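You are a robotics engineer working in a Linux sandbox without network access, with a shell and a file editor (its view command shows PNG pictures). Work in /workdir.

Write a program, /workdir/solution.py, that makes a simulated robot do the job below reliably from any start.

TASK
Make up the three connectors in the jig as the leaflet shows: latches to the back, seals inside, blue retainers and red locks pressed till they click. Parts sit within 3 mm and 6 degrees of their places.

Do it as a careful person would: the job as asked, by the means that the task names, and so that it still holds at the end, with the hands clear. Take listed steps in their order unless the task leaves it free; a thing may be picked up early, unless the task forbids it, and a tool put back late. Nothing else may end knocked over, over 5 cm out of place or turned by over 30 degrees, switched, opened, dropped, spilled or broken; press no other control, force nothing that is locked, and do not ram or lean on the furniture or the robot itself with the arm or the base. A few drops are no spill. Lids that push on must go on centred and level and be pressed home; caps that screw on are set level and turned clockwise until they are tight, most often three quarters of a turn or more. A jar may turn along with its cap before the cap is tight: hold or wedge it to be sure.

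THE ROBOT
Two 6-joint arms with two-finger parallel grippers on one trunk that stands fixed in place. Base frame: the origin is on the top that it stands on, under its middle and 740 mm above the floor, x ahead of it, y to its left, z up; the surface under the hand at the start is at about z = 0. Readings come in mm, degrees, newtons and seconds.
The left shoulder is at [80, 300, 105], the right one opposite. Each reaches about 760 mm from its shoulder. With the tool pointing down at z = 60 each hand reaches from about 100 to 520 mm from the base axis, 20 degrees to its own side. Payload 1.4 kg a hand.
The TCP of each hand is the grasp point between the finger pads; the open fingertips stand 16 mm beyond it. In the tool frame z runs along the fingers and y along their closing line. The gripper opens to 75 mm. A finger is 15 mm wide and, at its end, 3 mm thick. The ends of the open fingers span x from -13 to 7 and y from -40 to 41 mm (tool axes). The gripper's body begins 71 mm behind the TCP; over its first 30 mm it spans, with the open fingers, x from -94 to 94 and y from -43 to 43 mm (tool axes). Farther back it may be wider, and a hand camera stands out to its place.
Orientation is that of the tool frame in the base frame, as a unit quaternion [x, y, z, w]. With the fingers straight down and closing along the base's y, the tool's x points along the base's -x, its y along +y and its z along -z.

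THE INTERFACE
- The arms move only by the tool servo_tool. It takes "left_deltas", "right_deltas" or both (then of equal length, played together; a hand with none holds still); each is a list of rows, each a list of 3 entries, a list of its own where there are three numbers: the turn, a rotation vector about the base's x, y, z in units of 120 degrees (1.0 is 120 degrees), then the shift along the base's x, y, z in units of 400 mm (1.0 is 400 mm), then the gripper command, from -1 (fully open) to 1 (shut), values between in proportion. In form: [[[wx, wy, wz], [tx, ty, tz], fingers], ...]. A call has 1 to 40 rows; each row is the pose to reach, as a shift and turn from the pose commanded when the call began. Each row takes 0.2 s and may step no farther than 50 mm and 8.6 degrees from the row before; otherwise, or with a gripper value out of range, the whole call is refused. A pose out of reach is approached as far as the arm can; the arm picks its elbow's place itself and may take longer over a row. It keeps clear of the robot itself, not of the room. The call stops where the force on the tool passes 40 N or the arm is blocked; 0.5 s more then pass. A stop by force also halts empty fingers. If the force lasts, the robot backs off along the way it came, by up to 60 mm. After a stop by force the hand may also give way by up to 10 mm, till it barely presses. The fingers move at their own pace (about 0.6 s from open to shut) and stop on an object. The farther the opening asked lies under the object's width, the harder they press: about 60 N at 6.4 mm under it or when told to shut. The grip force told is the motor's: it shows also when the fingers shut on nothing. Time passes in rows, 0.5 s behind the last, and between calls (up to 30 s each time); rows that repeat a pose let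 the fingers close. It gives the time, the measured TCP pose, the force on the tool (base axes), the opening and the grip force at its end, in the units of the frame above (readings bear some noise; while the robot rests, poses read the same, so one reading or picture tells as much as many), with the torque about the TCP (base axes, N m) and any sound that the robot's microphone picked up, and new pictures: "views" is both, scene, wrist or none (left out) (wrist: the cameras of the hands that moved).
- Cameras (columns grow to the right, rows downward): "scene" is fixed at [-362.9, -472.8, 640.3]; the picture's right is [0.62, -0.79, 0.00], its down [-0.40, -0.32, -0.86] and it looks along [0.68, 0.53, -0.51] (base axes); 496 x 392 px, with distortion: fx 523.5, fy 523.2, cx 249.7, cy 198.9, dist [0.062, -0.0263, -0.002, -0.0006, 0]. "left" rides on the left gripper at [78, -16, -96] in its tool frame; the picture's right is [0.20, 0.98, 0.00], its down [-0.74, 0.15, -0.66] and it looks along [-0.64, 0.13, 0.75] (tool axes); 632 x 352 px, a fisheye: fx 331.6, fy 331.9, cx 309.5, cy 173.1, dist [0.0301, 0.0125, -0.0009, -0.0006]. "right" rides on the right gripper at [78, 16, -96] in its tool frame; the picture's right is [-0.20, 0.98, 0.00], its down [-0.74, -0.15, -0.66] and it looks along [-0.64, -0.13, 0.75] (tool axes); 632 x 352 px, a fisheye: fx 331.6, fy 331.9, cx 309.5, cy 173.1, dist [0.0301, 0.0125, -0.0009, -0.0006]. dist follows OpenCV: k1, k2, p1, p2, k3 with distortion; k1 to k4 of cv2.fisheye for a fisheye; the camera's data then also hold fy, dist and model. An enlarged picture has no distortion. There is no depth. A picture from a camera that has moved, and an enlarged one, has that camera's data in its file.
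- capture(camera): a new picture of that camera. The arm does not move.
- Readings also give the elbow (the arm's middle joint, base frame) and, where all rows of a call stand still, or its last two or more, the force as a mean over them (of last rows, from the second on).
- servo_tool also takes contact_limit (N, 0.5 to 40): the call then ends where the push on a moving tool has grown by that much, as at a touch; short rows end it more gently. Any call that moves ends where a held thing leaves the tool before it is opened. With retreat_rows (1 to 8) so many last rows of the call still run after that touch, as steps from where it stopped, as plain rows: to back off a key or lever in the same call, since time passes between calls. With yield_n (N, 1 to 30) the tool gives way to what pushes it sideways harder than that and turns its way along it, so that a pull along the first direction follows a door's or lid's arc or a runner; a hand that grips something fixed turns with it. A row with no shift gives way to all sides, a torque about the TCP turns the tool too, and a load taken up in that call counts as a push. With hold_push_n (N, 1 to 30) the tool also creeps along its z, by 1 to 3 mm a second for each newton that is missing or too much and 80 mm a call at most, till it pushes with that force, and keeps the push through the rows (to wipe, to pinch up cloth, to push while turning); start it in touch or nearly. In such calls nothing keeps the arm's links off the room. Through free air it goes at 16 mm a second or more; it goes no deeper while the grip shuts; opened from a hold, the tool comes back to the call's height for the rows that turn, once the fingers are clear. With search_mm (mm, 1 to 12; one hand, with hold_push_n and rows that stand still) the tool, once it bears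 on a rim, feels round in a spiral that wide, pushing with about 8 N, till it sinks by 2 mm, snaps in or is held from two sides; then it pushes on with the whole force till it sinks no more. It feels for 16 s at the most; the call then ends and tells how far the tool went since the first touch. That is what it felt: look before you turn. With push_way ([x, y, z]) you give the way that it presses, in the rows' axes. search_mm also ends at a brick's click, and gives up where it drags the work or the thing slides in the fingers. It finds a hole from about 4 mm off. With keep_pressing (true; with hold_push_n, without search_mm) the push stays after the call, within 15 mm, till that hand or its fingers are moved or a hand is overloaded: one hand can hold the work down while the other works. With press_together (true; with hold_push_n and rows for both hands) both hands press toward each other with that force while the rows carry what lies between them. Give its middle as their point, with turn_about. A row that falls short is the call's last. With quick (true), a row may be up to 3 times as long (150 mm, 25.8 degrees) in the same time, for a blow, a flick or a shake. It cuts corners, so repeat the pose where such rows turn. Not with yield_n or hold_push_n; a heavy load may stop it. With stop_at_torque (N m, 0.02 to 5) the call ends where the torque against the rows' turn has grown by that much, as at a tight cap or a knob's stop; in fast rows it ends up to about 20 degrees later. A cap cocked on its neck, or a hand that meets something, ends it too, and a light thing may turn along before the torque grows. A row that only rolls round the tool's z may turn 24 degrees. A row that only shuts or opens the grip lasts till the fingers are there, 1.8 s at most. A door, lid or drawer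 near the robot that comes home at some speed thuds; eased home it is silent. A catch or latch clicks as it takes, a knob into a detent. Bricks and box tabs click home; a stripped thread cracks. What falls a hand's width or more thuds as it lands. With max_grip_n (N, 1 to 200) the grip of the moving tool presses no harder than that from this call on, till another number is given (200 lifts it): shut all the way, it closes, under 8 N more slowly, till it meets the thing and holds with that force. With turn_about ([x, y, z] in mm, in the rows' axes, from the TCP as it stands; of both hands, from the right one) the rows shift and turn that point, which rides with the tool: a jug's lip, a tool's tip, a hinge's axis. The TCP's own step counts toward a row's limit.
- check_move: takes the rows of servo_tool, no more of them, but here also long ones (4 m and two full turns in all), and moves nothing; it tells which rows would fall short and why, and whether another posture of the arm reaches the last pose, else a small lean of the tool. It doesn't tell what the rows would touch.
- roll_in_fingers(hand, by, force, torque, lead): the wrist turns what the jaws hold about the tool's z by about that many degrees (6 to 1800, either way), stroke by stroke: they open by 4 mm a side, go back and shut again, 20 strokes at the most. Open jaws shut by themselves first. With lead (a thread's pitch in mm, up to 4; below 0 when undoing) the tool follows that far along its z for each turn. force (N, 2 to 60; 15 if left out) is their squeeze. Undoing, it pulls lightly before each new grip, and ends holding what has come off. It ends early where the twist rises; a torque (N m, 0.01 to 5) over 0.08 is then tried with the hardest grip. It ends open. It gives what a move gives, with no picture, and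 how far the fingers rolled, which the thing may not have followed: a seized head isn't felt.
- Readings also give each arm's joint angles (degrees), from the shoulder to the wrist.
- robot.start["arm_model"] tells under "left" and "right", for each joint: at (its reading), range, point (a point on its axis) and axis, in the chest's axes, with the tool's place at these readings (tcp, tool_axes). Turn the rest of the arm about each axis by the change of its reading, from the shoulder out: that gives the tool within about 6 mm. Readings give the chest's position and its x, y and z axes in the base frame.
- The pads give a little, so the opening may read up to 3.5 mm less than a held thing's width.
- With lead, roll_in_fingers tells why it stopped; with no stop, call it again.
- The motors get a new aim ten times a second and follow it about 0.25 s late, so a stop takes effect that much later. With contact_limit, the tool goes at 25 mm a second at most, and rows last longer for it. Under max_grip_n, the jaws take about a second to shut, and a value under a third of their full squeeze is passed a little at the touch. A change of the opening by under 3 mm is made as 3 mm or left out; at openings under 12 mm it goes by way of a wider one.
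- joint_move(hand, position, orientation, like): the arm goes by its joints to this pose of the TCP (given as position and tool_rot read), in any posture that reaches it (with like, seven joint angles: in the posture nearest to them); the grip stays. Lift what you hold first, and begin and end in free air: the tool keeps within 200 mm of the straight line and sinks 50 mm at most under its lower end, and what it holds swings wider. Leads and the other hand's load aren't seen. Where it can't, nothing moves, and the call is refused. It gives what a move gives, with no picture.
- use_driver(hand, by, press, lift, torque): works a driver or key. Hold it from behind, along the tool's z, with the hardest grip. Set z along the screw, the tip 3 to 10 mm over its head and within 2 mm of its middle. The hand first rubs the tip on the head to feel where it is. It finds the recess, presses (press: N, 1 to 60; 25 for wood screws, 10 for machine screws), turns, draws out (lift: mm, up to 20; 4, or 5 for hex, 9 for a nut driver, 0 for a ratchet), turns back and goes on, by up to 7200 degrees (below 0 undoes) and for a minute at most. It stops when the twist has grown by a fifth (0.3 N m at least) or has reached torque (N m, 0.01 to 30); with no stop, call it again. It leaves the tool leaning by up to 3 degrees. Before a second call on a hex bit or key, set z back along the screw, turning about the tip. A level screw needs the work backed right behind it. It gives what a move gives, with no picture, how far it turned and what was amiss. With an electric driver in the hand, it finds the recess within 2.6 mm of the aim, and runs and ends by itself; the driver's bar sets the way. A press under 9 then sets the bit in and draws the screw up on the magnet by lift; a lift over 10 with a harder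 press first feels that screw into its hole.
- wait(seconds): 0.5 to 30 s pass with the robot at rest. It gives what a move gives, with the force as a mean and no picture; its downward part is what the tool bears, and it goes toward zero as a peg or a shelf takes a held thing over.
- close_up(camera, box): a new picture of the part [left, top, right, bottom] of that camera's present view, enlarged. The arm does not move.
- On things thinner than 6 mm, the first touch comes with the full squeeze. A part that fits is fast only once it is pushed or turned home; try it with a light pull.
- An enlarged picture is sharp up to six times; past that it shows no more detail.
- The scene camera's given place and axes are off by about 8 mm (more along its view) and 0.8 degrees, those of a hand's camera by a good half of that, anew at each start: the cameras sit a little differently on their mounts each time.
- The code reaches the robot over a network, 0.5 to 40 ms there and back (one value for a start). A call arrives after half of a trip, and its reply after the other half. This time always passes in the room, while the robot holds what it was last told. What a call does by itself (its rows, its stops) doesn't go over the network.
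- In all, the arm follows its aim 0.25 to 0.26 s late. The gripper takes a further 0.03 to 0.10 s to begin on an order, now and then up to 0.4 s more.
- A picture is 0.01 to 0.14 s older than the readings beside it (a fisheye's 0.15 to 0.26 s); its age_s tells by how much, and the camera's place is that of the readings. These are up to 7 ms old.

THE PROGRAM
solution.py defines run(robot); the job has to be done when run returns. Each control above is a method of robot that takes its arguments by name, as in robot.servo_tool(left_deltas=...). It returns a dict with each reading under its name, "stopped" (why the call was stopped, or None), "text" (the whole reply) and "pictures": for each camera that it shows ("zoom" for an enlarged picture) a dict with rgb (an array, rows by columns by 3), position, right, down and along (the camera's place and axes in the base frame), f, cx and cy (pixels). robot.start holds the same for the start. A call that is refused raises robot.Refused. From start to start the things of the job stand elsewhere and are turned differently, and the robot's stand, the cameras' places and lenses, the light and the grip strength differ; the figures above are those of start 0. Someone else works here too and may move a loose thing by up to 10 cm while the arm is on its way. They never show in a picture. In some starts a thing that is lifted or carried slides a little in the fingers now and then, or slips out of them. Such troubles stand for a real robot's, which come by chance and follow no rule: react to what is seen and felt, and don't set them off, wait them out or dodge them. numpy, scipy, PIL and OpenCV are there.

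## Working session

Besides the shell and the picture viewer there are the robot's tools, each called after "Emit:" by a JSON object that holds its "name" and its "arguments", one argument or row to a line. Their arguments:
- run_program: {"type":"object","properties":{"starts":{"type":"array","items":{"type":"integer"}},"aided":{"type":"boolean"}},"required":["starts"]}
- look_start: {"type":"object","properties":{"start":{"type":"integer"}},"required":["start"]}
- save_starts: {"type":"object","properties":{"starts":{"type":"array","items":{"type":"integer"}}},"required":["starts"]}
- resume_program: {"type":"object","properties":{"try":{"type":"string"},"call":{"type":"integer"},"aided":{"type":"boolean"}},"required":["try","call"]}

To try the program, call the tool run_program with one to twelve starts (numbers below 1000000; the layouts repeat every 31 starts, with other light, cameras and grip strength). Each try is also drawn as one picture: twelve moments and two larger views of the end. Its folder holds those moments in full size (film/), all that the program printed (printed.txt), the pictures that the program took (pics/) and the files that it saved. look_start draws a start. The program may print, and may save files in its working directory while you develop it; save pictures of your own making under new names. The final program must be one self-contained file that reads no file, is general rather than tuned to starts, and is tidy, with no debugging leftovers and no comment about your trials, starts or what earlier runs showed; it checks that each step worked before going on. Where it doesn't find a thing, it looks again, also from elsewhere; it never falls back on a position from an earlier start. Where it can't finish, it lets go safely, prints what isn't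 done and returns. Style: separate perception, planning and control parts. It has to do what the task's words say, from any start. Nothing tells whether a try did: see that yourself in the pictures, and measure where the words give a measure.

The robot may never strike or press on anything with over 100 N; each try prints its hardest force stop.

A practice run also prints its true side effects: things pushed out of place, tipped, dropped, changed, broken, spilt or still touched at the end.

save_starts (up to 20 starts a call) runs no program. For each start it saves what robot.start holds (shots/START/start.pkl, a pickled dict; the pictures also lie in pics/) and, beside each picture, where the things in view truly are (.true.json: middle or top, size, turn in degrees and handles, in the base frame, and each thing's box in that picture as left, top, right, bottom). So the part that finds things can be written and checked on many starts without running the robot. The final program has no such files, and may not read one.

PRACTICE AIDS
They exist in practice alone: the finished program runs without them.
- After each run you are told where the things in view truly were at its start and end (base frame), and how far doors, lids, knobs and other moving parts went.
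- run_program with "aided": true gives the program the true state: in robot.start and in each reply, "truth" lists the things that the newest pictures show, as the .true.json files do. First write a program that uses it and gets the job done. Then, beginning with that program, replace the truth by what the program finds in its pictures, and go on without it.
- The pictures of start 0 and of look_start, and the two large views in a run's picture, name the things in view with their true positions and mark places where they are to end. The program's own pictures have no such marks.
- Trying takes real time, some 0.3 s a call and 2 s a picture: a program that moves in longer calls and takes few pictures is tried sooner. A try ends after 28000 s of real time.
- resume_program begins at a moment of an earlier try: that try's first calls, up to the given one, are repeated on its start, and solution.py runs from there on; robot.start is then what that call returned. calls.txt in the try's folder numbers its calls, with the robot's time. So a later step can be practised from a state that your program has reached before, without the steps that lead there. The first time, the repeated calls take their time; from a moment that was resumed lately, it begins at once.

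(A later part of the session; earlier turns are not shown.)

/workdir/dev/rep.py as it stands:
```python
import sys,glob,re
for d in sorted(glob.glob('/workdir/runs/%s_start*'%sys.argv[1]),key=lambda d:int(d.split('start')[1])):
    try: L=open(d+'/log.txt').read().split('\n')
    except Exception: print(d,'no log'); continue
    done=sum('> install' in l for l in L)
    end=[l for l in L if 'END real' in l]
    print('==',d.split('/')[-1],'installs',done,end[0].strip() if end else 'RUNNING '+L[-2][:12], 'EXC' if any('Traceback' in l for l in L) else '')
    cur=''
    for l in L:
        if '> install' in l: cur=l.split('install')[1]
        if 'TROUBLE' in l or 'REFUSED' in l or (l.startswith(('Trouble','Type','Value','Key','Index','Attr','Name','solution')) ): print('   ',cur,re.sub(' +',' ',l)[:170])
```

Emit:
{"name": "run_program", "arguments": {
  "starts": [36,33,37,45,47,43],
  "aided": true
}}

```text
start 36: the program ran to its end; ended at 1082 s after 746 calls; force stops 0; side effects: none; picture: runs/037_start36/film.png
truly, at the start (base frame, mm): small connector housing middle [353.0, 304.0, 18.0], turned -38.0 degrees; small wire seal middle [238.0, 306.0, 5.0], turned -28.0 degrees; medium connector housing middle [271.0, 450.0, 18.0], turned 48.0 degrees; medium wire seal middle [378.0, -60.0, 5.0], turned -9.0 degrees; large connector housing middle [162.0, 155.0, 18.0], turned 169.0 degrees; large wire seal middle [139.0, 311.0, 5.0], turned -112.0 degrees; small retainer middle [200.0, -176.0, 7.0], turned 37.0 degrees; small latch lock middle [113.0, 240.0, 5.0], turned -93.0 degrees; medium retainer middle [279.0, -130.0, 7.0], turned -164.0 degrees; medium latch lock middle [209.0, 32.0, 5.0], turned -140.0 degrees; large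 retainer middle [373.0, 145.0, 7.0], turned 3.0 degrees; large latch lock middle [384.0, -19.0, 5.0], turned 26.0 degrees; brake hub middle [308.0, -375.0, 9.0], turned -180.0 degrees; yellow wire reel middle [315.0, -458.0, 23.0], turned 180.0 degrees; blue wire reel middle [226.0, -375.0, 23.0], turned -180.0 degrees; leaflet middle [557.0, 137.0, 133.0], turned -95.0 degrees
truly, at the end (base frame, mm): small connector housing middle [282.0, 230.0, 31.0], turned -90.0 degrees; medium connector housing middle [282.0, 155.0, 31.0], turned -90.0 degrees; large connector housing middle [282.0, 70.0, 31.0], turned -90.0 degrees; small retainer middle [275.0, 230.0, 50.0], turned 90.0 degrees; small latch lock middle [293.0, 230.0, 50.0], turned 90.0 degrees; medium retainer middle [275.0, 155.0, 50.0], turned 90.0 degrees; medium latch lock middle [293.0, 155.0, 50.0], turned 91.0 degrees; large retainer middle [275.0, 70.0, 50.0], turned 90.0 degrees; large latch lock middle [293.0, 70.0, 50.0], turned 90.0 degrees; blue wire reel middle [226.0, -375.0, 23.0], turned -180.0 degrees; white wire reel middle [226.0, -464.0, 23.0], turned -180.0 degrees; brake hub middle [308.0, -375.0, 9.0], turned -180.0 degrees; yellow wire reel middle [315.0, -458.0, 23.0], turned 180.0 degrees; brake hub middle [371.0, -512.0, 9.0], turned -180.0 degrees; brake hub middle [371.0, -585.0, 9.0], turned -180.0 degrees; wire guide middle [368.0, -658.0, 30.0], turned -90.0 degrees
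All three connectors are made up.

start 33: the program ran to its end; ended at 1242 s after 876 calls; force stops 0; side effects: none; picture: runs/037_start33/film.png
truly, at the start (base frame, mm): small connector housing middle [361.0, 437.0, 18.0], turned 110.0 degrees; small wire seal middle [369.0, 212.0, 5.0], turned -150.0 degrees; medium connector housing middle [211.0, 171.0, 18.0], turned 168.0 degrees; medium wire seal middle [255.0, 446.0, 5.0], turned 109.0 degrees; large connector housing middle [206.0, 238.0, 18.0], turned 56.0 degrees; large wire seal middle [175.0, 458.0, 5.0], turned -21.0 degrees; small retainer middle [361.0, -137.0, 7.0], turned 40.0 degrees; small latch lock middle [351.0, 89.0, 9.0], turned -140.0 degrees; medium retainer middle [209.0, -154.0, 7.0], turned 48.0 degrees; medium latch lock middle [210.0, 36.0, 5.0], turned -2.0 degrees; large retainer middle [151.0, 21.0, 7.0], turned 4.0 degrees; large latch lock middle [34.0, 182.0, 5.0], turned -87.0 degrees; brake hub middle [308.0, -375.0, 9.0], turned -180.0 degrees; leaflet middle [555.0, 187.0, 133.0], turned -104.0 degrees; yellow wire reel middle [315.0, -458.0, 23.0], turned 180.0 degrees; blue wire reel middle [226.0, -375.0, 23.0], turned -180.0 degrees
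truly, at the end (base frame, mm): small connector housing middle [282.0, 230.0, 31.0], turned -90.0 degrees; medium connector housing middle [282.0, 155.0, 31.0], turned -90.0 degrees; large connector housing middle [282.0, 70.0, 31.0], turned -90.0 degrees; small retainer middle [275.0, 230.0, 50.0], turned 91.0 degrees; small latch lock middle [293.0, 230.0, 50.0], turned 89.0 degrees; medium retainer middle [275.0, 155.0, 50.0], turned 89.0 degrees; medium latch lock middle [293.0, 155.0, 50.0], turned 90.0 degrees; large retainer middle [275.0, 70.0, 50.0], turned 90.0 degrees; large latch lock middle [293.0, 70.0, 50.0], turned -90.0 degrees; blue wire reel middle [226.0, -375.0, 23.0], turned -180.0 degrees; white wire reel middle [226.0, -464.0, 23.0], turned -180.0 degrees; brake hub middle [308.0, -375.0, 9.0], turned -180.0 degrees; yellow wire reel middle [315.0, -458.0, 23.0], turned 180.0 degrees; brake hub middle [371.0, -512.0, 9.0], turned -180.0 degrees; brake hub middle [371.0, -585.0, 9.0], turned -180.0 degrees; wire guide middle [368.0, -658.0, 30.0], turned -90.0 degrees
All three connectors are made up.

start 37: the program ran to its end; ended at 1027 s after 682 calls; force stops 0; side effects: none; picture: runs/037_start37/film.png
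truly, at the start (base frame, mm): small connector housing middle [70.0, 144.0, 18.0], turned 177.0 degrees; small wire seal middle [209.0, 429.0, 5.0], turned -132.0 degrees; medium connector housing middle [416.0, 243.0, 18.0], turned 32.0 degrees; medium wire seal middle [452.0, 312.0, 5.0], turned -18.0 degrees; large connector housing middle [375.0, 135.0, 18.0], turned -8.0 degrees; large wire seal middle [464.0, 179.0, 5.0], turned -34.0 degrees; small retainer middle [193.0, -110.0, 7.0], turned 131.0 degrees; small latch lock middle [168.0, 166.0, 5.0], turned 39.0 degrees; medium retainer middle [-11.0, 109.0, 7.0], turned 48.0 degrees; medium latch lock middle [98.0, -5.0, 5.0], turned 35.0 degrees; large retainer middle [120.0, -98.0, 7.0], turned 146.0 degrees; large latch lock middle [344.0, 311.0, 5.0], turned 87.0 degrees; leaflet middle [453.0, -70.0, 133.0], turned -140.0 degrees; brake hub middle [-118.0, -271.0, 9.0], turned 135.0 degrees
truly, at the end (base frame, mm): small connector housing middle [291.0, 176.0, 31.0], turned -135.0 degrees; medium connector housing middle [238.0, 123.0, 31.0], turned -135.0 degrees; large connector housing middle [178.0, 62.0, 31.0], turned -135.0 degrees; small retainer middle [286.0, 181.0, 50.0], turned -135.0 degrees; small latch lock middle [299.0, 168.0, 50.0], turned 45.0 degrees; medium retainer middle [233.0, 128.0, 50.0], turned 46.0 degrees; medium latch lock middle [246.0, 115.0, 50.0], turned 44.0 degrees; large retainer middle [173.0, 67.0, 50.0], turned -135.0 degrees; large latch lock middle [186.0, 54.0, 50.0], turned 45.0 degrees; brake hub middle [-118.0, -271.0, 9.0], turned 135.0 degrees; leaflet middle [-147.0, -631.0, 133.0], turned -135.0 degrees; blue wire reel middle [-176.0, -213.0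, 23.0], turned 135.0 degrees; leaflet middle [453.0, -70.0, 133.0], turned -140.0 degrees
All three connectors are made up.

start 45: the program ran to its end; ended at 1105 s after 827 calls; force stops 0; side effects: none; picture: runs/037_start45/film.png
truly, at the start (base frame, mm): small connector housing middle [295.0, 521.0, 18.0], turned 145.0 degrees; small wire seal middle [171.0, 167.0, 5.0], turned -13.0 degrees; medium connector housing middle [367.0, 433.0, 18.0], turned 106.0 degrees; medium wire seal middle [225.0, 321.0, 5.0], turned 166.0 degrees; large connector housing middle [469.0, 406.0, 18.0], turned 8.0 degrees; large wire seal middle [244.0, 410.0, 5.0], turned 34.0 degrees; small retainer middle [124.0, 207.0, 7.0], turned -171.0 degrees; small latch lock middle [429.0, 42.0, 5.0], turned -84.0 degrees; medium retainer middle [306.0, -50.0, 7.0], turned 1.0 degrees; medium latch lock middle [310.0, -177.0, 5.0], turned 80.0 degrees; large retainer middle [194.0, 14.0, 7.0], turned -8.0 degrees; large latch lock middle [311.0, -135.0, 5.0], turned 107.0 degrees; brake hub middle [308.0, -375.0, 9.0], turned -180.0 degrees; yellow wire reel middle [315.0, -458.0, 23.0], turned 180.0 degrees; blue wire reel middle [226.0, -375.0, 23.0], turned -180.0 degrees; leaflet middle [570.0, 142.0, 133.0], turned -91.0 degrees
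truly, at the end (base frame, mm): small connector housing middle [282.0, 230.0, 31.0], turned -90.0 degrees; medium connector housing middle [282.0, 155.0, 31.0], turned -90.0 degrees; large connector housing middle [282.0, 70.0, 31.0], turned -90.0 degrees; small retainer middle [275.0, 230.0, 50.0], turned 90.0 degrees; small latch lock middle [293.0, 230.0, 50.0], turned 91.0 degrees; medium retainer middle [275.0, 155.0, 50.0], turned 91.0 degrees; medium latch lock middle [293.0, 155.0, 50.0], turned 90.0 degrees; large retainer middle [275.0, 70.0, 50.0], turned 91.0 degrees; large latch lock middle [293.0, 70.0, 50.0], turned 90.0 degrees; blue wire reel middle [226.0, -375.0, 23.0], turned -180.0 degrees; white wire reel middle [226.0, -464.0, 23.0], turned -180.0 degrees; brake hub middle [308.0, -375.0, 9.0], turned -180.0 degrees; yellow wire reel middle [315.0, -458.0, 23.0], turned 180.0 degrees; brake hub middle [371.0, -512.0, 9.0], turned -180.0 degrees; brake hub middle [371.0, -585.0, 9.0], turned -180.0 degrees; wire guide middle [368.0, -658.0, 30.0], turned -90.0 degrees
All three connectors are made up.

start 47: the program ran to its end; ended at 1042 s after 730 calls; force stops 0; side effects: none; picture: runs/037_start47/film.png
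truly, at the start (base frame, mm): small connector housing middle [478.0, 597.0, 18.0], turned -40.0 degrees; small wire seal middle [147.0, 611.0, 5.0], turned 14.0 degrees; medium connector housing middle [345.0, 662.0, 18.0], turned 165.0 degrees; medium wire seal middle [245.0, 157.0, 5.0], turned -5.0 degrees; large connector housing middle [160.0, 327.0, 18.0], turned -149.0 degrees; large wire seal middle [252.0, 563.0, 5.0], turned -14.0 degrees; small retainer middle [131.0, 206.0, 7.0], turned -2.0 degrees; small latch lock middle [198.0, 201.0, 5.0], turned -171.0 degrees; medium retainer middle [89.0, 103.0, 7.0], turned -3.0 degrees; medium latch lock middle [182.0, 382.0, 5.0], turned 81.0 degrees; large retainer middle [338.0, 127.0, 7.0], turned -150.0 degrees; large latch lock middle [316.0, 562.0, 5.0], turned -23.0 degrees; brake hub middle [371.0, -312.0, 9.0], turned -180.0 degrees; yellow wire reel middle [315.0, -258.0, 23.0], turned 180.0 degrees; brake hub middle [371.0, -385.0, 9.0], turned -180.0 degrees; wire guide middle [368.0, -458.0, 30.0], turned -90.0 degrees
truly, at the end (base frame, mm): small connector housing middle [282.0, 430.0, 31.0], turned -90.0 degrees; small wire seal middle [275.0, 431.0, 38.0], turned -90.0 degrees; medium connector housing middle [282.0, 355.0, 31.0], turned -90.0 degrees; large connector housing middle [282.0, 270.0, 31.0], turned -90.0 degrees; large wire seal middle [275.0, 270.0, 38.0], turned -90.0 degrees; small retainer middle [275.0, 430.0, 50.0], turned 91.0 degrees; small latch lock middle [293.0, 430.0, 50.0], turned 91.0 degrees; medium retainer middle [275.0, 355.0, 50.0], turned 90.0 degrees; medium latch lock middle [293.0, 355.0, 50.0], turned 90.0 degrees; large retainer middle [275.0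, 270.0, 50.0], turned -90.0 degrees; large latch lock middle [293.0, 270.0, 50.0], turned 91.0 degrees; white wire reel middle [226.0, -264.0, 23.0], turned -180.0 degrees; yellow wire reel middle [315.0, -258.0, 23.0], turned 180.0 degrees; wire guide middle [368.0, -458.0, 30.0], turned -90.0 degrees; brake hub middle [371.0, -385.0, 9.0], turned -180.0 degrees; brake hub middle [371.0, -312.0, 9.0], turned -180.0 degrees
All three connectors are made up.

start 43: the program ran to its end; ended at 1205 s after 813 calls; force stops 0; side effects: none; picture: runs/037_start43/film.png
truly, at the start (base frame, mm): small connector housing middle [245.0, 558.0, 18.0], turned 58.0 degrees; small wire seal middle [98.0, 646.0, 5.0], turned -107.0 degrees; medium connector housing middle [483.0, 612.0, 18.0], turned 106.0 degrees; medium wire seal middle [242.0, 126.0, 5.0], turned -130.0 degrees; large connector housing middle [43.0, 492.0, 18.0], turned -125.0 degrees; large wire seal middle [356.0, 614.0, 5.0], turned -157.0 degrees; small retainer middle [337.0, 375.0, 7.0], turned -118.0 degrees; small latch lock middle [179.0, 368.0, 5.0], turned -30.0 degrees; medium retainer middle [126.0, 392.0, 7.0], turned -165.0 degrees; medium latch lock middle [293.0, 89.0, 5.0], turned 153.0 degrees; large retainer middle [474.0, 41.0, 7.0], turned 12.0 degrees; large latch lock middle [371.0, 541.0, 5.0], turned 59.0 degrees; brake hub middle [371.0, -312.0, 9.0], turned -180.0 degrees; yellow wire reel middle [315.0, -258.0, 23.0], turned 180.0 degrees; brake hub middle [371.0, -385.0, 9.0], turned -180.0 degrees; brake hub middle [308.0, -175.0, 9.0], turned -180.0 degrees
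truly, at the end (base frame, mm): small connector housing middle [282.0, 430.0, 31.0], turned -90.0 degrees; medium connector housing middle [282.0, 355.0, 31.0], turned -90.0 degrees; large connector housing middle [282.0, 270.0, 31.0], turned -90.0 degrees; small retainer middle [275.0, 430.0, 50.0], turned -90.0 degrees; small latch lock middle [293.0, 430.0, 50.0], turned 91.0 degrees; medium retainer middle [275.0, 355.0, 50.0], turned 90.0 degrees; medium latch lock middle [293.0, 355.0, 50.0], turned 90.0 degrees; large retainer middle [275.0, 270.0, 50.0], turned 90.0 degrees; large latch lock middle [293.0, 270.0, 50.0], turned 90.0 degrees; white wire reel middle [226.0, -264.0, 23.0], turned -180.0 degrees; yellow wire reel middle [315.0, -258.0, 23.0], turned 180.0 degrees; wire guide middle [368.0, -458.0, 30.0], turned -90.0 degrees; brake hub middle [371.0, -385.0, 9.0], turned -180.0 degrees; brake hub middle [371.0, -312.0, 9.0], turned -180.0 degrees; blue wire reel middle [226.0, -175.0, 23.0], turned -180.0 degrees; wire guide middle [368.0, -510.0, 30.0], turned -90.0 degrees
All three connectors are made up.
```

```bash
cd /workdir; python dev/rep.py 037; cp dev/p*.py dev/bak/; mkdir -p dev/good037; cp dev/p*.py dev/good037/
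```

```text
== 037_start33 installs 12 876 1242.1  END real 2193 cpu 206 pics 225 rss 600 
     (lock, 2)  339 452.4 # TROUBLE a finger came down on something at the large lock
     (lock, 2)  355 481.6 # TROUBLE a finger came down on something at the large lock
== 037_start36 installs 12 746 1082.1  END real 1716 cpu 113 pics 176 rss 562 
     (housing, 0)  201 223.4 # TROUBLE the small housing is no longer where it was
== 037_start37 installs 12 682 1027.1  END real 1799 cpu 107 pics 164 rss 596 
     (lock, 1)  494 724.4 # TROUBLE the medium lock is no longer where it was
     (lock, 0)  594 892.9 # TROUBLE a finger came down on something at the small lock
== 037_start43 installs 12 813 1205.2  END real 2016 cpu 240 pics 218 rss 616 
     (lock, 1)  652 954.8 # TROUBLE the medium lock is no longer where it was
== 037_start45 installs 12 827 1105.0  END real 1953 cpu 104 pics 203 rss 571 
== 037_start47 installs 12 730 1042.1  END real 1836 cpu 135 pics 192 rss 599 
```

View /workdir/runs/037_start36/film.png

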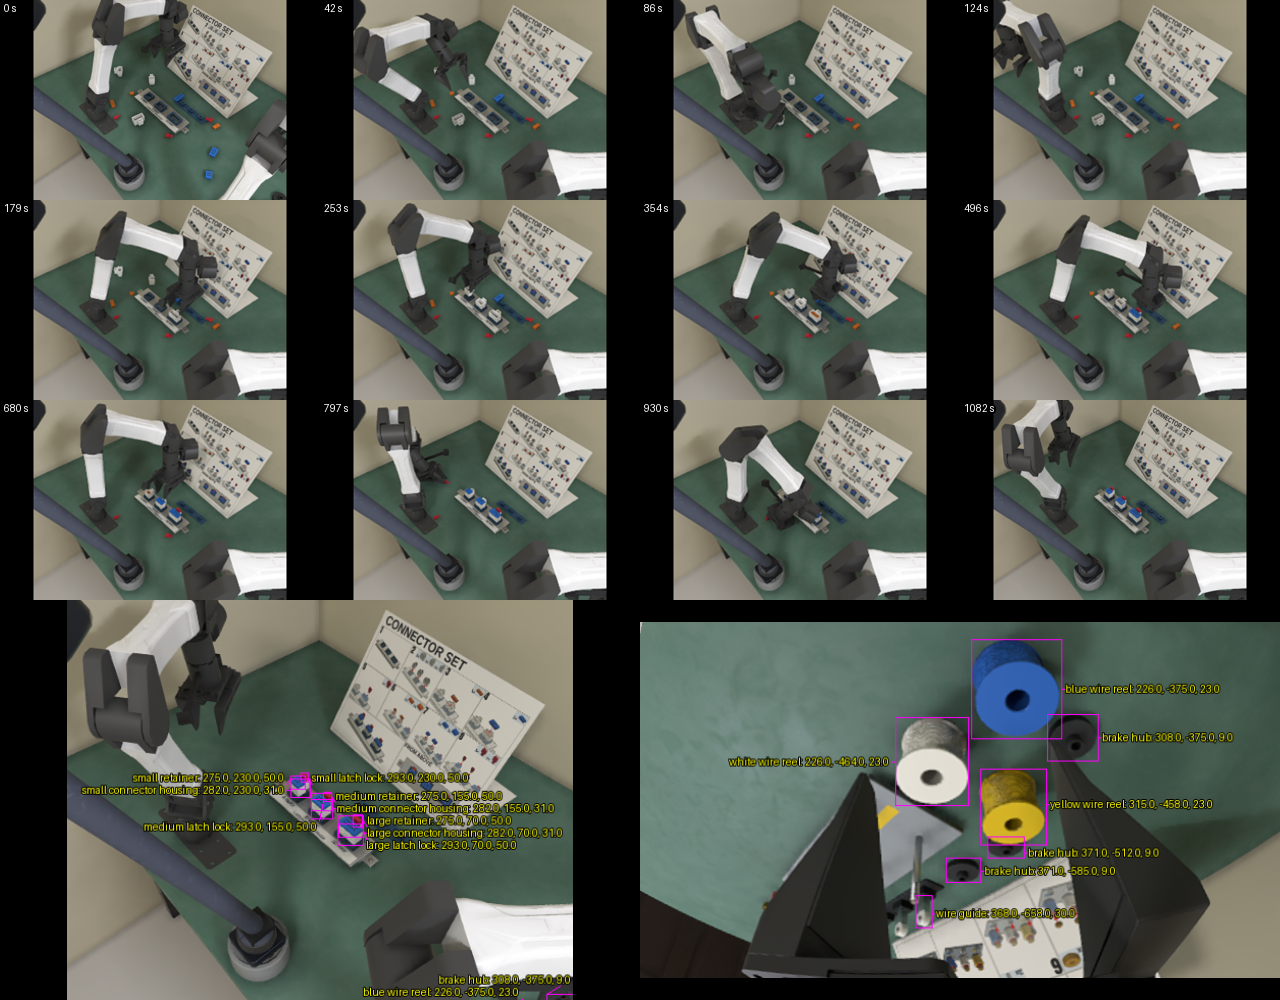

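```bash
cd /workdir; cat dev/show.sh; dev/show.sh 037 33 322 385 210 | head -90
```

```text
#!/bin/bash
# show.sh run start from to [width]
awk -v a=$3 -v b=$4 '$1+0>=a && $1+0<=b' /workdir/runs/$1_start$2/log.txt | grep -v "= push\|^ \+File" | sed 's/  */ /g' | cut -c1-${5:-170}
 322 420.4 = lift P [-23.2 184.1 50.2] F [0.6, -1.0, -1.7] w 0.0 0.1
 323 422.2 = set_fingers P [-22.8 184.6 50.7] F [1.05, -0.39, -2.22] w 50.4 0.1
 323 422.2 > fetch (lock, 2)
 325 422.2 ov100 identify lock2 Fit(0.46/66 <[-17.8 179.1 3.5] yaw94.3 z[ 1. 0.08 -0. ]>)
 325 422.2 ov101 identify lock2 Fit(0.98/53 <[ 7.6 181.9 30.9] yaw94.4 z[-0.03 -0.01 -1. ]>)
 325 422.2 > survey ((lock, 2))
 325 422.2 > choose function (lock, 2)
 325 422.2 < choose (left, Grasp, <[178. 117. 18.3] yaw154.4 z[-0.38 -0.8 -0.47]>)
 325 422.2 # plan (left, <[ 2. 181.5 22.2] yaw4.6 z[ 0.52 0.03 -0.85]>, 31.82, <[178. 117. 18.3] yaw154.4 z[-0.38 -0.8 -0.47]>) None
 325 422.2 > pick left (lock, 2)
 325 422.2 > come_over left (lock, 2) <[ 2. 181.5 22.2] yaw4.6 z[ 0.52 0.03 -0.85]> 31.82
 326 430.6 = set_fingers P [-23.2 184.1 51.2] F [-0.05, -1.05, -1.27] w 31.6 0.1
 329 432.7 ov102 track lock2 Fit(0.96/27 <[ 6. 182.1 30.4] yaw93.8 z[-0.01 -0.01 -1. ]>)
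 329 432.7 ov103 track lock0 Fit(0.89/25 <[ 6.2 179.9 29.9] yaw93.6 z[-0.01 -0.01 -1. ]>)
 329 432.7 ov104 track lock1 Fit(0.78/28 <[ 6.1 181.1 30.4] yaw93.7 z[-0.01 -0.01 -1. ]>)
 329 432.7 < locate <[ 6. 182.1 30.4] yaw93.8 z[-0.01 -0.01 -1. ]> ([10.0, 182.0, 14.0], -86.0, 180) hand z [ 0.52 0.04 -0.85]
 329 432.7 < come_over <[ 6. 182.1 30.4] yaw93.8 z[-0.01 -0.01 -1. ]>
 330 435.4 = settle [0.37 0.29 0.22] [ 0.09 -0.13 -0.12] P [-10. 181.4 39. ] F [0.3, 1.1, 2.3] w 31.6 0.1
 331 438.0 = descend [ 0.84 0.56 -0.51] [ 0.21 0.1 -0.12] P [ 8.4 182.7 10.1] F [-0.5, 1.8, 2.0] w 31.6 0.0
 332 438.0 ov105 track lock2 Fit(0.93/63 <[ 4.3 180.4 25.2] yaw94.3 z[ 0.03 0. -1. ]>)
 332 438.0 ov106 track lock0 Fit(0.87/45 <[ 6.3 179.6 31.2] yaw94.1 z[-0.02 0. -1. ]>)
 332 438.0 ov107 track lock1 Fit(0.92/54 <[ 6.3 181.6 32.2] yaw94.1 z[-0.02 0.02 -1. ]>)
 332 438.0 < locate <[ 4.3 180.4 25.2] yaw94.3 z[ 0.03 0. -1. ]> ([10.0, 182.0, 14.0], -86.0, 180) hand z [ 0.54 0.04 -0.84]
 333 440.2 = lift P [-15.3 182. 45.9] F [1.4, -1.0, -2.6] w 31.6 0.1
 334 442.6 = settle [ 0.21 -0.07 0.41] [ 0.1 0.16 -0.17] P [-12.6 178.8 33.9] F [0.3, 0.9, 2.1] w 31.6 0.1
 335 445.1 = descend [-3.06 -0.04 4.7 ] [ 0.17 -0. -0.06] P [ 3.5 180.4 10.4] F [-7.8, 0.5, 5.7] w 31.4 0.0
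 336 445.1 ov108 track lock2 Fit(0.95/33 <[ 5.8 181.2 26. ] yaw94.2 z[-0.02 -0.01 -1. ]>)
 336 445.1 ov109 track lock0 Fit(0.77/31 <[ 5.2 178.8 25. ] yaw94.1 z[ 0.02 -0.01 -1. ]>)
 336 445.1 ov110 track lock1 Fit(0.68/36 <[ 5.2 180.1 26.1] yaw94.2 z[ 0.03 -0. -1. ]>)
 336 445.1 < locate <[ 5.8 181.2 26. ] yaw94.2 z[-0.02 -0.01 -1. ]> ([10.0, 182.0, 14.0], -86.0, 180) hand z [ 0.57 0.05 -0.82]
 337 447.4 = lift P [-22.2 178.1 45.9] F [1.1, -0.6, -1.5] w 31.6 0.0
 338 449.9 = settle [ 0.28 0.4 -1.12] [ 0.45 -0.29 -0.23] P [ -9.8 180.4 33.3] F [-3.3, -1.0, 1.0] w 31.6 0.0
 339 452.4 = descend [-3.87 0.44 6.4 ] [ 0.28 -0.09 -0.2 ] P [ 4.8 181.6 10.3] F [-6.4, 2.7, 8.3] w 31.2 0.1
 339 452.4 # TROUBLE a finger came down on something at the large lock
 339 452.4 > recover
 339 452.4 > clear_hand left 0
 340 454.4 = lift P [-13.6 181.4 39.5] F [0.7, -0.5, -2.2] w 31.6 0.2
 341 455.9 = set_fingers P [-13.9 182.3 39.9] F [0.3, -1.26, -2.17] w 50.4 0.1
 341 455.9 > fetch (lock, 2)
 341 455.9 > survey ((lock, 2))
 341 455.9 > choose function (lock, 2)
 341 455.9 < choose (left, Grasp, <[352.8 298.2 15.2] yaw-175.8 z[ 0.07 -0.96 -0.26]>)
 341 455.9 # plan (left, <[ 0.3 180.8 17.2] yaw4.3 z[ 0.52 0.03 -0.85]>, 31.82, <[352.8 298.2 15.2] yaw-175.8 z[ 0.07 -0.96 -0.26]>) None
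 341 455.9 > pick left (lock, 2)
 341 455.9 > come_over left (lock, 2) <[ 0.3 180.8 17.2] yaw4.3 z[ 0.52 0.03 -0.85]> 31.82
 342 460.5 = set_fingers P [-14.2 182.7 40.3] F [-0.02, -1.22, -1.87] w 31.6 0.0
 345 461.9 ov111 track lock2 Fit(0.97/32 <[ 6.2 181.6 26. ] yaw93.8 z[-0. -0.01 -1. ]>)
 345 461.9 ov112 track lock0 Fit(0.86/25 <[ 6.4 179.4 26.1] yaw93.6 z[-0.01 -0.01 -1. ]>)
 345 461.9 ov113 track lock1 Fit(0.79/28 <[ 6.2 181.4 26. ] yaw93.9 z[-0. -0.01 -1. ]>)
 345 461.9 < locate <[ 6.2 181.6 26. ] yaw93.8 z[-0. -0.01 -1. ]> ([10.0, 182.0, 14.0], -86.0, 180) hand z [ 0.52 0.03 -0.85]
 345 461.9 < come_over <[ 6.2 181.6 26. ] yaw93.8 z[-0. -0.01 -1. ]>
 346 464.6 = settle [ 0.33 0.45 -0.35] [ 0.4 -0.06 -0.12] P [ -9.9 181.1 34. ] F [-0.9, 1.1, 1.0] w 31.6 0.1
 347 467.1 = descend [-2.97 -0.47 3.87] [0.33 0.15 0.06] P [ 4.8 181.2 10. ] F [-6.4, 1.2, 5.5] w 31.2 0.0
 348 467.1 ov114 track lock2 Fit(0.88/57 <[ 6.3 182.1 31. ] yaw94.3 z[-0.02 -0. -1. ]>)
 348 467.1 ov115 track lock0 Fit(0.83/46 <[ 6.3 179.6 29.6] yaw94.4 z[-0.01 -0.01 -1. ]>)
 348 467.1 ov116 track lock1 Fit(0.84/52 <[ 6.3 180.8 30.3] yaw94.3 z[-0.01 -0.01 -1. ]>)
 348 467.1 < locate <[ 6.3 182.1 31. ] yaw94.3 z[-0.02 -0. -1. ]> ([10.0, 182.0, 14.0], -86.0, 180) hand z [ 0.54 0.04 -0.84]
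 349 469.4 = lift P [-18.8 179.8 45.8] F [1.8, 0.3, -1.9] w 31.6 0.0
 350 471.7 = settle [ 0.6 -0.29 -0.39] [ 0.11 -0. -0.04] P [ -8.9 180.8 39. ] F [-0.5, 1.3, 1.9] w 31.6 0.0
 351 474.3 = descend [-0.44 0.69 0.87] [ 0.21 0.22 -0.04] P [ 8.8 183.2 10. ] F [-4.2, 1.1, 4.0] w 31.4 0.0
 352 474.3 ov117 track lock2 Fit(0.90/65 <[ 4.6 180.4 24.6] yaw94.2 z[ 0.03 0.01 -1. ]>)
 352 474.3 ov118 track lock0 Fit(0.83/57 <[ 5.4 178.9 28.1] yaw94.0 z[ 0.01 0.02 -1. ]>)
 352 474.3 ov119 track lock1 Fit(0.94/58 <[ 6.6 181.1 32.3] yaw93.9 z[-0.03 0.04 -1. ]>)
 352 474.3 < locate <[ 4.6 180.4 24.6] yaw94.2 z[ 0.03 0.01 -1. ]> ([10.0, 182.0, 14.0], -86.0, 180) hand z [ 0.53 0.04 -0.85]
 353 476.6 = lift P [-13.9 180.7 48. ] F [-0.1, -1.3, -2.4] w 31.6 0.1
 354 478.9 = settle [ 0.19 -0.29 -0.12] [ 0.12 0.02 -0.02] P [-12.1 178.7 32.8] F [-2.0, 0.5, 1.2] w 31.6 0.1
 355 481.6 = descend [-5.06 -0.59 6.81] [0.05 0.36 0.05] P [ 2.7 180. 10.3] F [-10.1, -0.1, 9.6] w 31.2 0.1
 355 481.6 # TROUBLE a finger came down on something at the large lock
 355 481.6 > recover
 355 481.6 > clear_hand left 0
 356 483.6 = lift P [-17.8 178.2 41. ] F [1.3, -0.2, -1.6] w 31.6 0.1
 357 485.1 = set_fingers P [-17.9 178.6 40.9] F [-0.22, -0.66, -1.73] w 50.4 0.0
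 357 485.1 > fetch (lock, 2)
 357 485.1 > survey ((lock, 2))
 357 485.1 > choose function (lock, 2)
 357 485.1 < choose (left, Grasp, <[352.8 298.2 15.2] yaw-175.8 z[ 0.07 -0.96 -0.26]>)
 357 485.1 > choose function (lock, 2)
 357 485.1 < choose (left, [[ 0.94 -0.34 0. ]
 357 485.1 # plan (left, <[ -0.5 180.1 15.6] yaw4.0 z[ 0.56 0.04 -0.82]>, 31.82, <[352.8 298.2 15.2] yaw-175.8 z[ 0.07 -0.96 -0.26]>) (left, [[ 0.94 -0.34 0. ]
 357 485.1 > drag left (lock, 2) [[ 0.94 -0.34 0. ]
 357 485.1 > come_over left (lock, 2) <[ -9.9 145.1 40.4] yaw-20.0 z[ 0. 0. -1.]> 74.00
 358 496.9 = set_fingers P [-18.7 179.1 41.2] F [0.26, -1.06, -1.39] w 74.4 0.1
 361 499.4 ov120 track lock2 Fit(0.98/76 <[ 7.6 182.1 29.5] yaw93.7 z[-0.02 -0. -1. ]>)
 361 499.4 ov121 track lock0 Fit(0.66/67 <[ 5.4 186.1 25.3] yaw94.4 z[-0.01 -0.01 -1. ]>)
 361 499.4 ov122 track lock1 Fit(0.66/70 <[ 5.6 182.2 25.2] yaw94.1 z[-0.01 -0.01 -1. ]>)
 361 499.4 < locate <[ 7.6 182.1 29.5] yaw93.7 z[-0.02 -0. -1. ]> ([10.0, 182.0, 14.0], -86.0, 180) hand z [-0. -0. -1.]
 361 499.4 < come_over <[ 7.6 182.1 29.5] yaw93.7 z[-0.02 -0. -1. ]>
 362 502.2 = settle [ 0.2 0.18 -0.92] [-0.06 -0.21 0.35] P [ -6.7 146.9 41.4] F [-0.1, -1.7, 2.4] w 74.4 0.0
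 363 503.7 = descend [-0.12 -0.14 2.48] [-0.26 -0.06 0.35] P [ -7. 146.6 34.8] F [0.2, -1.3, 4.6] w 74.4 0.0
 368 510.5 = lift P [-32.2 141.8 68.3] F [0.3, -0.1, -2.7] w 74.4 0.0
```

```bash
cd /workdir; dev/show.sh 037 37 478 520 210 | head -50;  dev/show.sh 037 37 580 615 210 | head -50
```

```text
 478 699.9 = set_fingers P [286.8 176.8 54.5] F [1.31, 0.51, 2.51] w 37.1 0.0
 479 701.9 = lift P [285.2 177.9 90. ] F [-0.4, 0.3, -2.8] w 37.1 0.0
 479 701.9 > make_fast (retainer, 0)
 479 701.9 > gap_to_seat left (retainer, 0)
 479 701.9 > measure_gap left (retainer, 0)
 480 701.9 ov147 track housing0 Fit(0.96/75 <[286.4 178.4 12.7] yaw-134.3 z[-0.01 0. 1. ]>)
 480 701.9 # gap 1.00 73.72
 480 701.9 < measure_gap 0.94
 480 701.9 < gap_to_seat 0.94
 480 701.9 truth ([286.0, 180.0, 50.0], -134.0, 0) ([291.0, 175.0, 31.0], -135.0, 0)
 480 701.9 < make_fast True
 480 701.9 STATE 480
 480 701.9 > install (lock, 1)
 480 701.9 > fetch (lock, 1)
 480 701.9 > survey ((lock, 1))
 480 701.9 > choose function (lock, 1)
 480 701.9 < choose (left, Grasp, None)
 480 701.9 # plan (left, <[104.9 -17.2 16.6] yaw125.2 z[-0.2 0.28 -0.94]>, 29.62, None) None
 480 701.9 > pick left (lock, 1)
 480 701.9 > come_over left (lock, 1) <[104.9 -17.2 16.6] yaw125.2 z[-0.2 0.28 -0.94]> 29.62
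 481 703.6 = set_fingers P [285. 177.9 91.3] F [0.54, 0.62, -2.04] w 29.9 0.1
 484 706.8 ov148 track lock1 Fit(0.98/36 <[89.7 3.3 3.7] yaw35.4 z[ 0.58 -0.82 -0.01]>)
 484 706.8 ov149 track lock0 Fit(0.95/34 <[90.6 4. 3.6] yaw35.4 z[ 0.58 -0.81 -0.01]>)
 484 706.8 < locate <[89.7 3.3 3.7] yaw35.4 z[ 0.58 -0.82 -0.01]> ([98.0, -5.0, 5.0], 35.0, 90) hand z [-0.21 0.28 -0.94]
 484 706.8 < come_over <[89.7 3.3 3.7] yaw35.4 z[ 0.58 -0.82 -0.01]>
 486 712.0 = settle [ 0.25 0.77 -0.16] [-0.01 -0.12 -0.31] P [103.9 -15.2 16.4] F [0.3, 1.8, 1.4] w 29.9 0.1
 487 713.5 = descend [ 1.27 -1.22 2.28] [-0.06 -0.24 -0.32] P [102.1 -13.4 6.4] F [1.6, -2.7, 4.3] w 29.9 0.2
 488 713.5 ov150 track lock1 Fit(0.97/67 <[89.3 2.8 5. ] yaw35.2 z[ 0.58 -0.82 -0.01]>)
 488 713.5 ov151 track lock0 Fit(0.75/61 <[90.2 3.5 5.1] yaw35.2 z[ 0.58 -0.82 -0.01]>)
 488 713.5 < locate <[89.3 2.8 5. ] yaw35.2 z[ 0.58 -0.82 -0.01]> ([98.0, -5.0, 5.0], 35.0, 90) hand z [-0.2 0.29 -0.94]
 489 715.4 = lift P [106.8 -18.7 26.7] F [-1.5, 6.0, -1.1] w 29.9 0.1
 492 722.8 = settle [0.18 0.44 0.06] [-0.03 0.12 0.38] P [102.8 -15.7 17.9] F [0.1, 3.6, 0.8] w 29.9 0.1
 493 724.4 = descend [ 0.56 -1.62 2.25] [-0.21 0.1 0.09] P [100.2 -13.7 6.7] F [2.5, -1.9, 3.4] w 29.9 0.1
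 494 724.4 ov152 track lock1 Fit(0.01/87 <[93.5 6. 5.1] yaw35.2 z[ 0.58 -0.82 -0.01]>)
 494 724.4 ov153 track lock0 Fit(0.02/82 <[94.1 6.5 5.1] yaw35.9 z[ 0.59 -0.81 -0.01]>)
 494 724.4 ov154 track lock1 Fit(0.01/88 <[93.2 5.9 5.5] yaw35.8 z[ 0.58 -0.81 -0.01]>)
 494 724.4 ov155 track lock0 Fit(0.02/82 <[94.4 5.6 5.8] yaw36.5 z[ 0.59 -0.8 -0.01]>)
 494 724.4 # TROUBLE the medium lock is no longer where it was
 494 724.4 > recover
 494 724.4 > clear_hand left 0
 495 726.6 = lift P [107. -22.1 36.9] F [-1.7, 4.9, -0.9] w 29.9 0.1
 496 728.1 = set_fingers P [107.5 -22.2 37.1] F [-2.23, 6.49, -0.87] w 49.9 0.1
 496 728.1 > fetch (lock, 1)
 498 728.1 ov156 identify lock1 Fit(0.98/53 <[ 54.4 -88.4 4.8] yaw34.8 z[ 0.57 -0.82 -0.01]>)
 498 728.1 > survey ((lock, 1))
 498 728.1 > choose function (lock, 1)
 498 728.1 < choose (left, Grasp, <[262.2 315.9 4.2] yaw64.8 z[ 0.9 -0.43 -0. ]>)
 498 728.1 # plan (left, <[ 62. -100.2 19. ] yaw34.8 z[-0.01 0. -1. ]>, 41.40, <[262.2 315.9 4.2] yaw64.8 z[ 0.9 -0.43 -0. ]>) None
 498 728.1 > pick left (lock, 1)
 498 728.1 > come_over left (lock, 1) <[ 62. -100.2 19. ] yaw34.8 z[-0.01 0. -1. ]> 41.40
 580 873.1 = settle [ 0.47 0.18 -0.49] [0.04 0.03 0.33] P [248. 112.5 83.7] F [1.3, 1.0, 1.8] w 0.0 42.2
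 581 874.8 = descend [-0.81 -0.76 1.13] [-0.05 0.04 0.34] P [246.7 111.5 67.3] F [1.2, -0.2, 3.1] w 0.0 42.2
 581 874.8 > press left <[247.6 112.3 79.2] yaw135.4 z[ 0. 0. -1.]> [ 1.3 0. 16. ] 34
 582 876.0 # press 6 [-0.5 -0.87 0.2 ]
 583 877.1 # press 10 [-0.21 -0.25 -0.46]
 584 878.2 ! servo_tool None ['heard: snap'] ['heard']
 584 878.2 # press 14 [-0.22 -0.51 -1.94]
 586 881.7 = lift P [244.7 114.2 99.3] F [0.5, 0.8, -2.9] w 0.0 42.4
 587 883.5 = set_fingers P [245.3 113.5 101.8] F [-0.64, 0.96, -2.55] w 50.2 0.0
 587 883.5 > gap_to_seat left (lock, 1)
 587 883.5 > measure_gap left (lock, 1)
 588 883.5 ov181 track capped1 Fit(0.87/155 <[234. 125.6 12.5] yaw-133.8 z[-0. -0. 1.]>)
 588 883.5 # gap 0.97 28.08
 588 883.5 < measure_gap -0.36
 588 883.5 < gap_to_seat -0.36
 588 883.5 truth ([246.0, 115.0, 50.0], 44.0, 0) ([238.0, 123.0, 31.0], -135.0, 0)
 588 883.5 < make_fast True
 588 883.5 STATE 588
 588 883.5 > install (lock, 0)
 588 883.5 > fetch (lock, 0)
 588 883.5 > survey ((lock, 0))
 588 883.5 > choose function (lock, 0)
 588 883.5 < choose (left, Grasp, <[265.9 320.6 4.2] yaw40.2 z[ 0.65 -0.76 -0. ]>)
 588 883.5 # plan (left, <[174. 159.7 19.1] yaw130.2 z[-0. 0. -1.]>, 27.42, <[265.9 320.6 4.2] yaw40.2 z[ 0.65 -0.76 -0. ]>) None
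 588 883.5 > pick left (lock, 0)
 588 883.5 > come_over left (lock, 0) <[174. 159.7 19.1] yaw130.2 z[-0. 0. -1.]> 27.42
 589 886.8 = set_fingers P [245.5 113.3 101.9] F [0.19, -0.08, -1.23] w 27.0 0.1
 592 888.8 ov182 track lock0 Fit(0.98/55 <[159.9 173.6 3.9] yaw39.6 z[ 0.64 -0.77 -0.01]>)
 592 888.8 < locate <[159.9 173.6 3.9] yaw39.6 z[ 0.64 -0.77 -0.01]> ([168.0, 166.0, 5.0], 39.0, 90) hand z [-0. -0. -1.]
 592 888.8 < come_over <[159.9 173.6 3.9] yaw39.6 z[ 0.64 -0.77 -0.01]>
 593 891.3 = settle [-0.3 -1.15 -1.14] [ 0.23 -0.01 -0.03] P [172.9 156.3 15.9] F [1.6, 1.9, 1.6] w 27.0 0.0
 594 892.9 = descend [ 0.41 -1.65 6.29] [-0.01 -0.28 -0.03] P [173.7 155.8 11.5] F [-0.4, 0.2, 7.4] w 27.0 0.1
 594 892.9 # TROUBLE a finger came down on something at the small lock
 594 892.9 > recover
 594 892.9 > clear_hand left 0
 595 894.6 = lift P [173.3 156.7 39.8] F [0.9, 0.3, -2.5] w 27.0 0.1
 596 896.1 = set_fingers P [173.7 156.5 40.5] F [0.43, -0.66, -2.21] w 50.2 0.1
 596 896.1 > fetch (lock, 0)
 596 896.1 > survey ((lock, 0))
 596 896.1 > choose function (lock, 0)
 596 896.1 < choose (left, Grasp, <[264.1 301.1 4.2] yaw129.6 z[ 0.77 0.64 -0. ]>)
 596 896.1 # plan (left, <[168.4 162.5 18.2] yaw39.6 z[-0. 0. -1.]>, 35.40, <[264.1 301.1 4.2] yaw129.6 z[ 0.77 0.64 -0. ]>) None
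 596 896.1 > pick left (lock, 0)
 596 896.1 > come_over left (lock, 0) <[168.4 162.5 18.2] yaw39.6 z[-0. 0. -1.]> 35.40
 597 899.1 = set_fingers P [173.6 156.1 40.6] F [0.19, 0.39, -2.24] w 35.1 0.0
 600 903.7 ov183 track lock0 Fit(1.00/72 <[160.1 173.7 4.6] yaw39.9 z[ 0.64 -0.77 -0. ]>)
 600 903.7 < locate <[160.1 173.7 4.6] yaw39.9 z[ 0.64 -0.77 -0. ]> ([168.0, 166.0, 5.0], 39.0, 90) hand z [-0. 0. -1.]
 600 903.7 < come_over <[160.1 173.7 4.6] yaw39.9 z[ 0.64 -0.77 -0. ]>
 601 906.2 = settle [ 0.12 -0.62 0.5 ] [-0.43 0.35 0.07] P [168.6 161.9 18.3] F [0.6, -0.1, 2.5] w 35.1 0.1
 602 907.8 = descend [ 0.29 -0.71 -0.59] [-0.18 0.32 0.07] P [168.8 161.9 5.3] F [1.3, -0.8, 2.5] w 35.1 0.1
```

```bash
cd /workdir; dev/show.sh 037 33 300 323 210 | tail -32; echo ....; dev/show.sh 037 33 368 440 190 | grep -v " ov[0-9]\| = " | head -60
```

```text
 305 382.4 = lift P [272.4 70.3 89.6] F [0.3, 0.3, -1.2] w 57.0 0.0
 305 382.4 > make_fast (retainer, 2)
 305 382.4 > gap_to_seat left (retainer, 2)
 305 382.4 > measure_gap left (retainer, 2)
 306 382.4 ov96 track housing2 Fit(0.82/103 <[272.4 69. 13.2] yaw-90.4 z[-0. -0. 1.]>)
 306 382.4 # gap 0.99 151.44
 306 382.4 < measure_gap 0.78
 306 382.4 < gap_to_seat 0.78
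 306 382.4 truth ([275.0, 70.0, 50.0], 89.0, 0) ([282.0, 70.0, 31.0], -90.0, 0)
 306 382.4 < make_fast True
 306 382.4 STATE 306
 306 382.4 > install (lock, 2)
 306 382.4 > fetch (lock, 2)
 306 382.4 > survey ((lock, 2))
 306 382.4 > choose function (lock, 2)
 306 382.4 > choose function (lock, 2)
 306 382.4 < choose (left, [[ 1. -0. 0.]
 306 382.4 # plan None (left, [[ 1. -0. 0.]
 306 382.4 > drag left (lock, 2) [[ 1. -0. 0.]
 306 382.4 > come_over left (lock, 2) <[ 23.8 184.3 25.8] yaw-0.0 z[ 0. 0. -1.]> 30
 307 394.4 = set_fingers P [273.2 69.5 91.1] F [1.55, -0.69, -1.23] w 30.0 0.0
 311 402.3 ov97 track lock2 Fit(0.97/54 <[ 45.4 182.4 6.9] yaw-87.1 z[-1. -0.05 0. ]>)
 311 402.3 ov98 track lock0 Fit(0.59/70 <[ 45.4 180.1 6.7] yaw-87.1 z[-1. -0.05 0.01]>)
 311 402.3 ov99 track lock1 Fit(0.77/59 <[ 45.3 181.2 6.7] yaw-87.1 z[-1. -0.05 0.01]>)
 311 402.3 < locate <[ 45.4 182.4 6.9] yaw-87.1 z[-1. -0.05 0. ]> ([34.0, 182.0, 5.0], -87.0, 90) hand z [ 0. 0. -1.]
 311 402.3 < come_over <[ 45.4 182.4 6.9] yaw-87.1 z[-1. -0.05 0. ]>
 312 406.0 = set_fingers P [ 23.3 182.7 52.9] F [-0.99, -0.93, 1.14] w 0.0 0.0
 313 408.3 = settle [-0.7 0.03 -0.6 ] [ 0.01 0.02 -0.05] P [ 22.8 181.4 23.6] F [2.4, -1.7, 1.3] w 0.0 0.0
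 314 409.8 = descend [-0.79 0.67 1.29] [ 0.01 0.01 -0.05] P [ 22.7 182. 15.5] F [-0.3, -0.7, 3.7] w 0.0 0.0
 322 420.4 = lift P [-23.2 184.1 50.2] F [0.6, -1.0, -1.7] w 0.0 0.1
 323 422.2 = set_fingers P [-22.8 184.6 50.7] F [1.05, -0.39, -2.22] w 50.4 0.1
 323 422.2 > fetch (lock, 2)
....
 369 512.0 > fetch (lock, 2)
 371 512.0 > survey ((lock, 2))
 371 512.0 > choose function (lock, 2)
 371 512.0 < choose (left, Grasp, <[178.8 118.4 4.2] yaw-26.1 z[-0.44 -0.9 -0. ]>)
 371 512.0 # plan (left, <[ -3.3 181.4 22. ] yaw3.8 z[ 0.17 0.01 -0.99]>, 31.82, <[178.8 118.4 4.2] yaw-26.1 z[-0.44 -0.9 -0. ]>) None
 371 512.0 > pick left (lock, 2)
 371 512.0 > come_over left (lock, 2) <[ -3.3 181.4 22. ] yaw3.8 z[ 0.17 0.01 -0.99]> 31.82
 375 517.8 < locate <[-24.6 180.1 7.6] yaw94.2 z[ 1. 0.07 -0.01]> ([-8.0, 180.0, 5.0], -86.0, 90) hand z [ 0.18 0.02 -0.98]
 375 517.8 < come_over <[-24.6 180.1 7.6] yaw94.2 z[ 1. 0.07 -0.01]>
 378 522.1 < locate <[-24.6 179.4 7.8] yaw94.6 z[1. 0.08 0.01]> ([-8.0, 180.0, 5.0], -86.0, 90) hand z [ 0.17 0.01 -0.99]
 382 528.1 < in_hand <[-23.5 0.1 9.5] yaw-90.2 z[ 0.99 -0. 0.15]> ([-14.0, 181.0, 45.0], -85.0, 90) hand z [ 0.17 0.02 -0.99]
 382 528.1 < pick <[-23.5 0.1 9.5] yaw-90.2 z[ 0.99 -0. 0.15]>
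 382 528.1 truth ([-14.0, 181.0, 45.0], -85.0, 90) ([282.0, 70.0, 31.0], -90.0, 0)
 382 528.1 > set_down left (lock, 2) <[-23.5 0.1 9.5] yaw-90.2 z[ 0.99 -0. 0.15]> <[178.8 118.4 4.2] yaw-26.1 z[-0.44 -0.9 -0. ]>
 382 528.1 > carry left (lock, 2) <[-23.5 0.1 9.5] yaw-90.2 z[ 0.99 -0. 0.15]> (<[178.8 118.4 4.2] yaw-26.1 z[-0.44 -0.9 -0. ]>) 42.00
 386 541.9 < carry 0
 387 541.9 < in_hand <[-23. -0. 13.8] yaw-90.2 z[ 1. -0. 0.09]> ([172.0, 105.0, 43.0], 154.0, 90) hand z [-0.06 -0.14 -0.99]
 388 544.2 > let_go left
 390 547.6 > fetch (lock, 2)
 390 547.6 > survey ((lock, 2))
 390 547.6 > choose function (lock, 2)
 390 547.6 < choose (left, Grasp, None)
 390 547.6 # plan (left, <[167.8 94.8 16.5] yaw63.9 z[ 0.21 0.42 -0.88]>, 31.82, None) None
 390 547.6 > pick left (lock, 2)
 390 547.6 > come_over left (lock, 2) <[167.8 94.8 16.5] yaw63.9 z[ 0.21 0.42 -0.88]> 31.82
 395 556.9 < locate <[177.9 119. 5. ] yaw-26.4 z[-0.44 -0.9 -0. ]> ([175.0, 107.0, 5.0], 154.0, 90) hand z [ 0.21 0.42 -0.88]
 395 556.9 < come_over <[177.9 119. 5. ] yaw-26.4 z[-0.44 -0.9 -0. ]>
 398 561.2 < locate <[178.2 118.4 5.9] yaw-26.5 z[-0.45 -0.9 0. ]> ([175.0, 107.0, 5.0], 154.0, 90) hand z [ 0.21 0.42 -0.88]
 402 567.2 < in_hand <[15.7 0.2 24.4] yaw90.1 z[-0.87 -0. -0.49]> ([174.0, 108.0, 45.0], 154.0, 90) hand z [ 0.21 0.43 -0.88]
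 402 567.2 < pick <[15.7 0.2 24.4] yaw90.1 z[-0.87 -0. -0.49]>
 402 567.2 truth ([174.0, 108.0, 45.0], 154.0, 90) ([282.0, 70.0, 31.0], -90.0, 0)
 402 567.2 > turn_lock left (lock, 2) <[15.7 0.2 24.4] yaw90.1 z[-0.87 -0. -0.49]>
 402 567.2 > carry left (lock, 2) <[15.7 0.2 24.4] yaw90.1 z[-0.87 -0. -0.49]> (<[312.8 120. 4.5] yaw89.6 z[ 0.6 -0.01 0.8 ]>) 24
 406 582.6 < carry 0
 412 593.5 # swing 2.20 58 [ 1.17 1.66 -8.58]
 413 594.5 # swing 2.46 56 [ 1.34 1.82 -8.72]
 414 595.4 # swing 2.79 54 [ 1.36 1.66 -8.74]
 415 596.3 # swing 3.12 50 [ 1.41 1.63 -8.66]
 416 597.2 # swing 3.23 46 [ 1.53 1.7 -8.65]
 417 598.1 # swing 3.34 38 [ 0.89 1.87 -9.31]
 418 599.1 # swing 3.01 31 [ 0.7 1.63 -8.97]
 419 600.0 # swing 2.79 21 [ 0.55 1.84 -8.72]
 420 602.1 # swing 2.24 11 [-1.01 1.77 -7.84]
 421 604.7 # swing 1.69 4 [-1.72 1.62 -7.46]
 425 609.4 < in_hand <[-4.3 0.1 35.9] yaw89.9 z[-0.12 -0.01 -0.99]> ([316.0, 124.0, 35.0], -90.0, 2) hand z [ 0.13 0.02 -0.99]
 425 609.4 < turn_lock <[-4.3 0.1 35.9] yaw89.9 z[-0.12 -0.01 -0.99]>
 425 609.4 > insert left (lock, 2) <[-4.3 0.1 35.9] yaw89.9 z[-0.12 -0.01 -0.99]>
 425 609.4 > carry left (lock, 2) <[-4.3 0.1 35.9] yaw89.9 z[-0.12 -0.01 -0.99]> (<[290.4 70.1 48.5] yaw-90.4 z[0. 0. 1.]>, <[290.4 70.1 48.5] yaw89.6 z[0. 0. 1.]>) 24
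 427 612.3 < carry 1
 428 612.3 < in_hand <[-4.2 0.1 35.9] yaw89.8 z[-0.12 -0.02 -0.99]> ([293.0, 71.0, 85.0], -90.0, 2) hand z [ 0.12 -0.01 -0.99]
 431 617.4 < in_hand <[-4.1 0.1 35.8] yaw89.7 z[-0.11 -0.01 -0.99]> ([293.0, 70.0, 70.0], -91.0, 2) hand z [ 0.11 -0.02 -0.99]
 434 621.7 > let_go left
 436 625.2 > make_fast (lock, 2)
 436 625.2 > gap_to_seat left (lock, 2)
 436 625.2 > measure_gap left (lock, 2)
 437 625.2 # gap 0.95 47.24
 437 625.2 < measure_gap 0.61
 437 625.2 < gap_to_seat 0.61
 437 625.2 truth ([293.0, 71.0, 51.0], -90.0, 0) ([282.0, 70.0, 31.0], -90.0, 0)
 437 625.2 > press_with_tips left (lock, 2)
```

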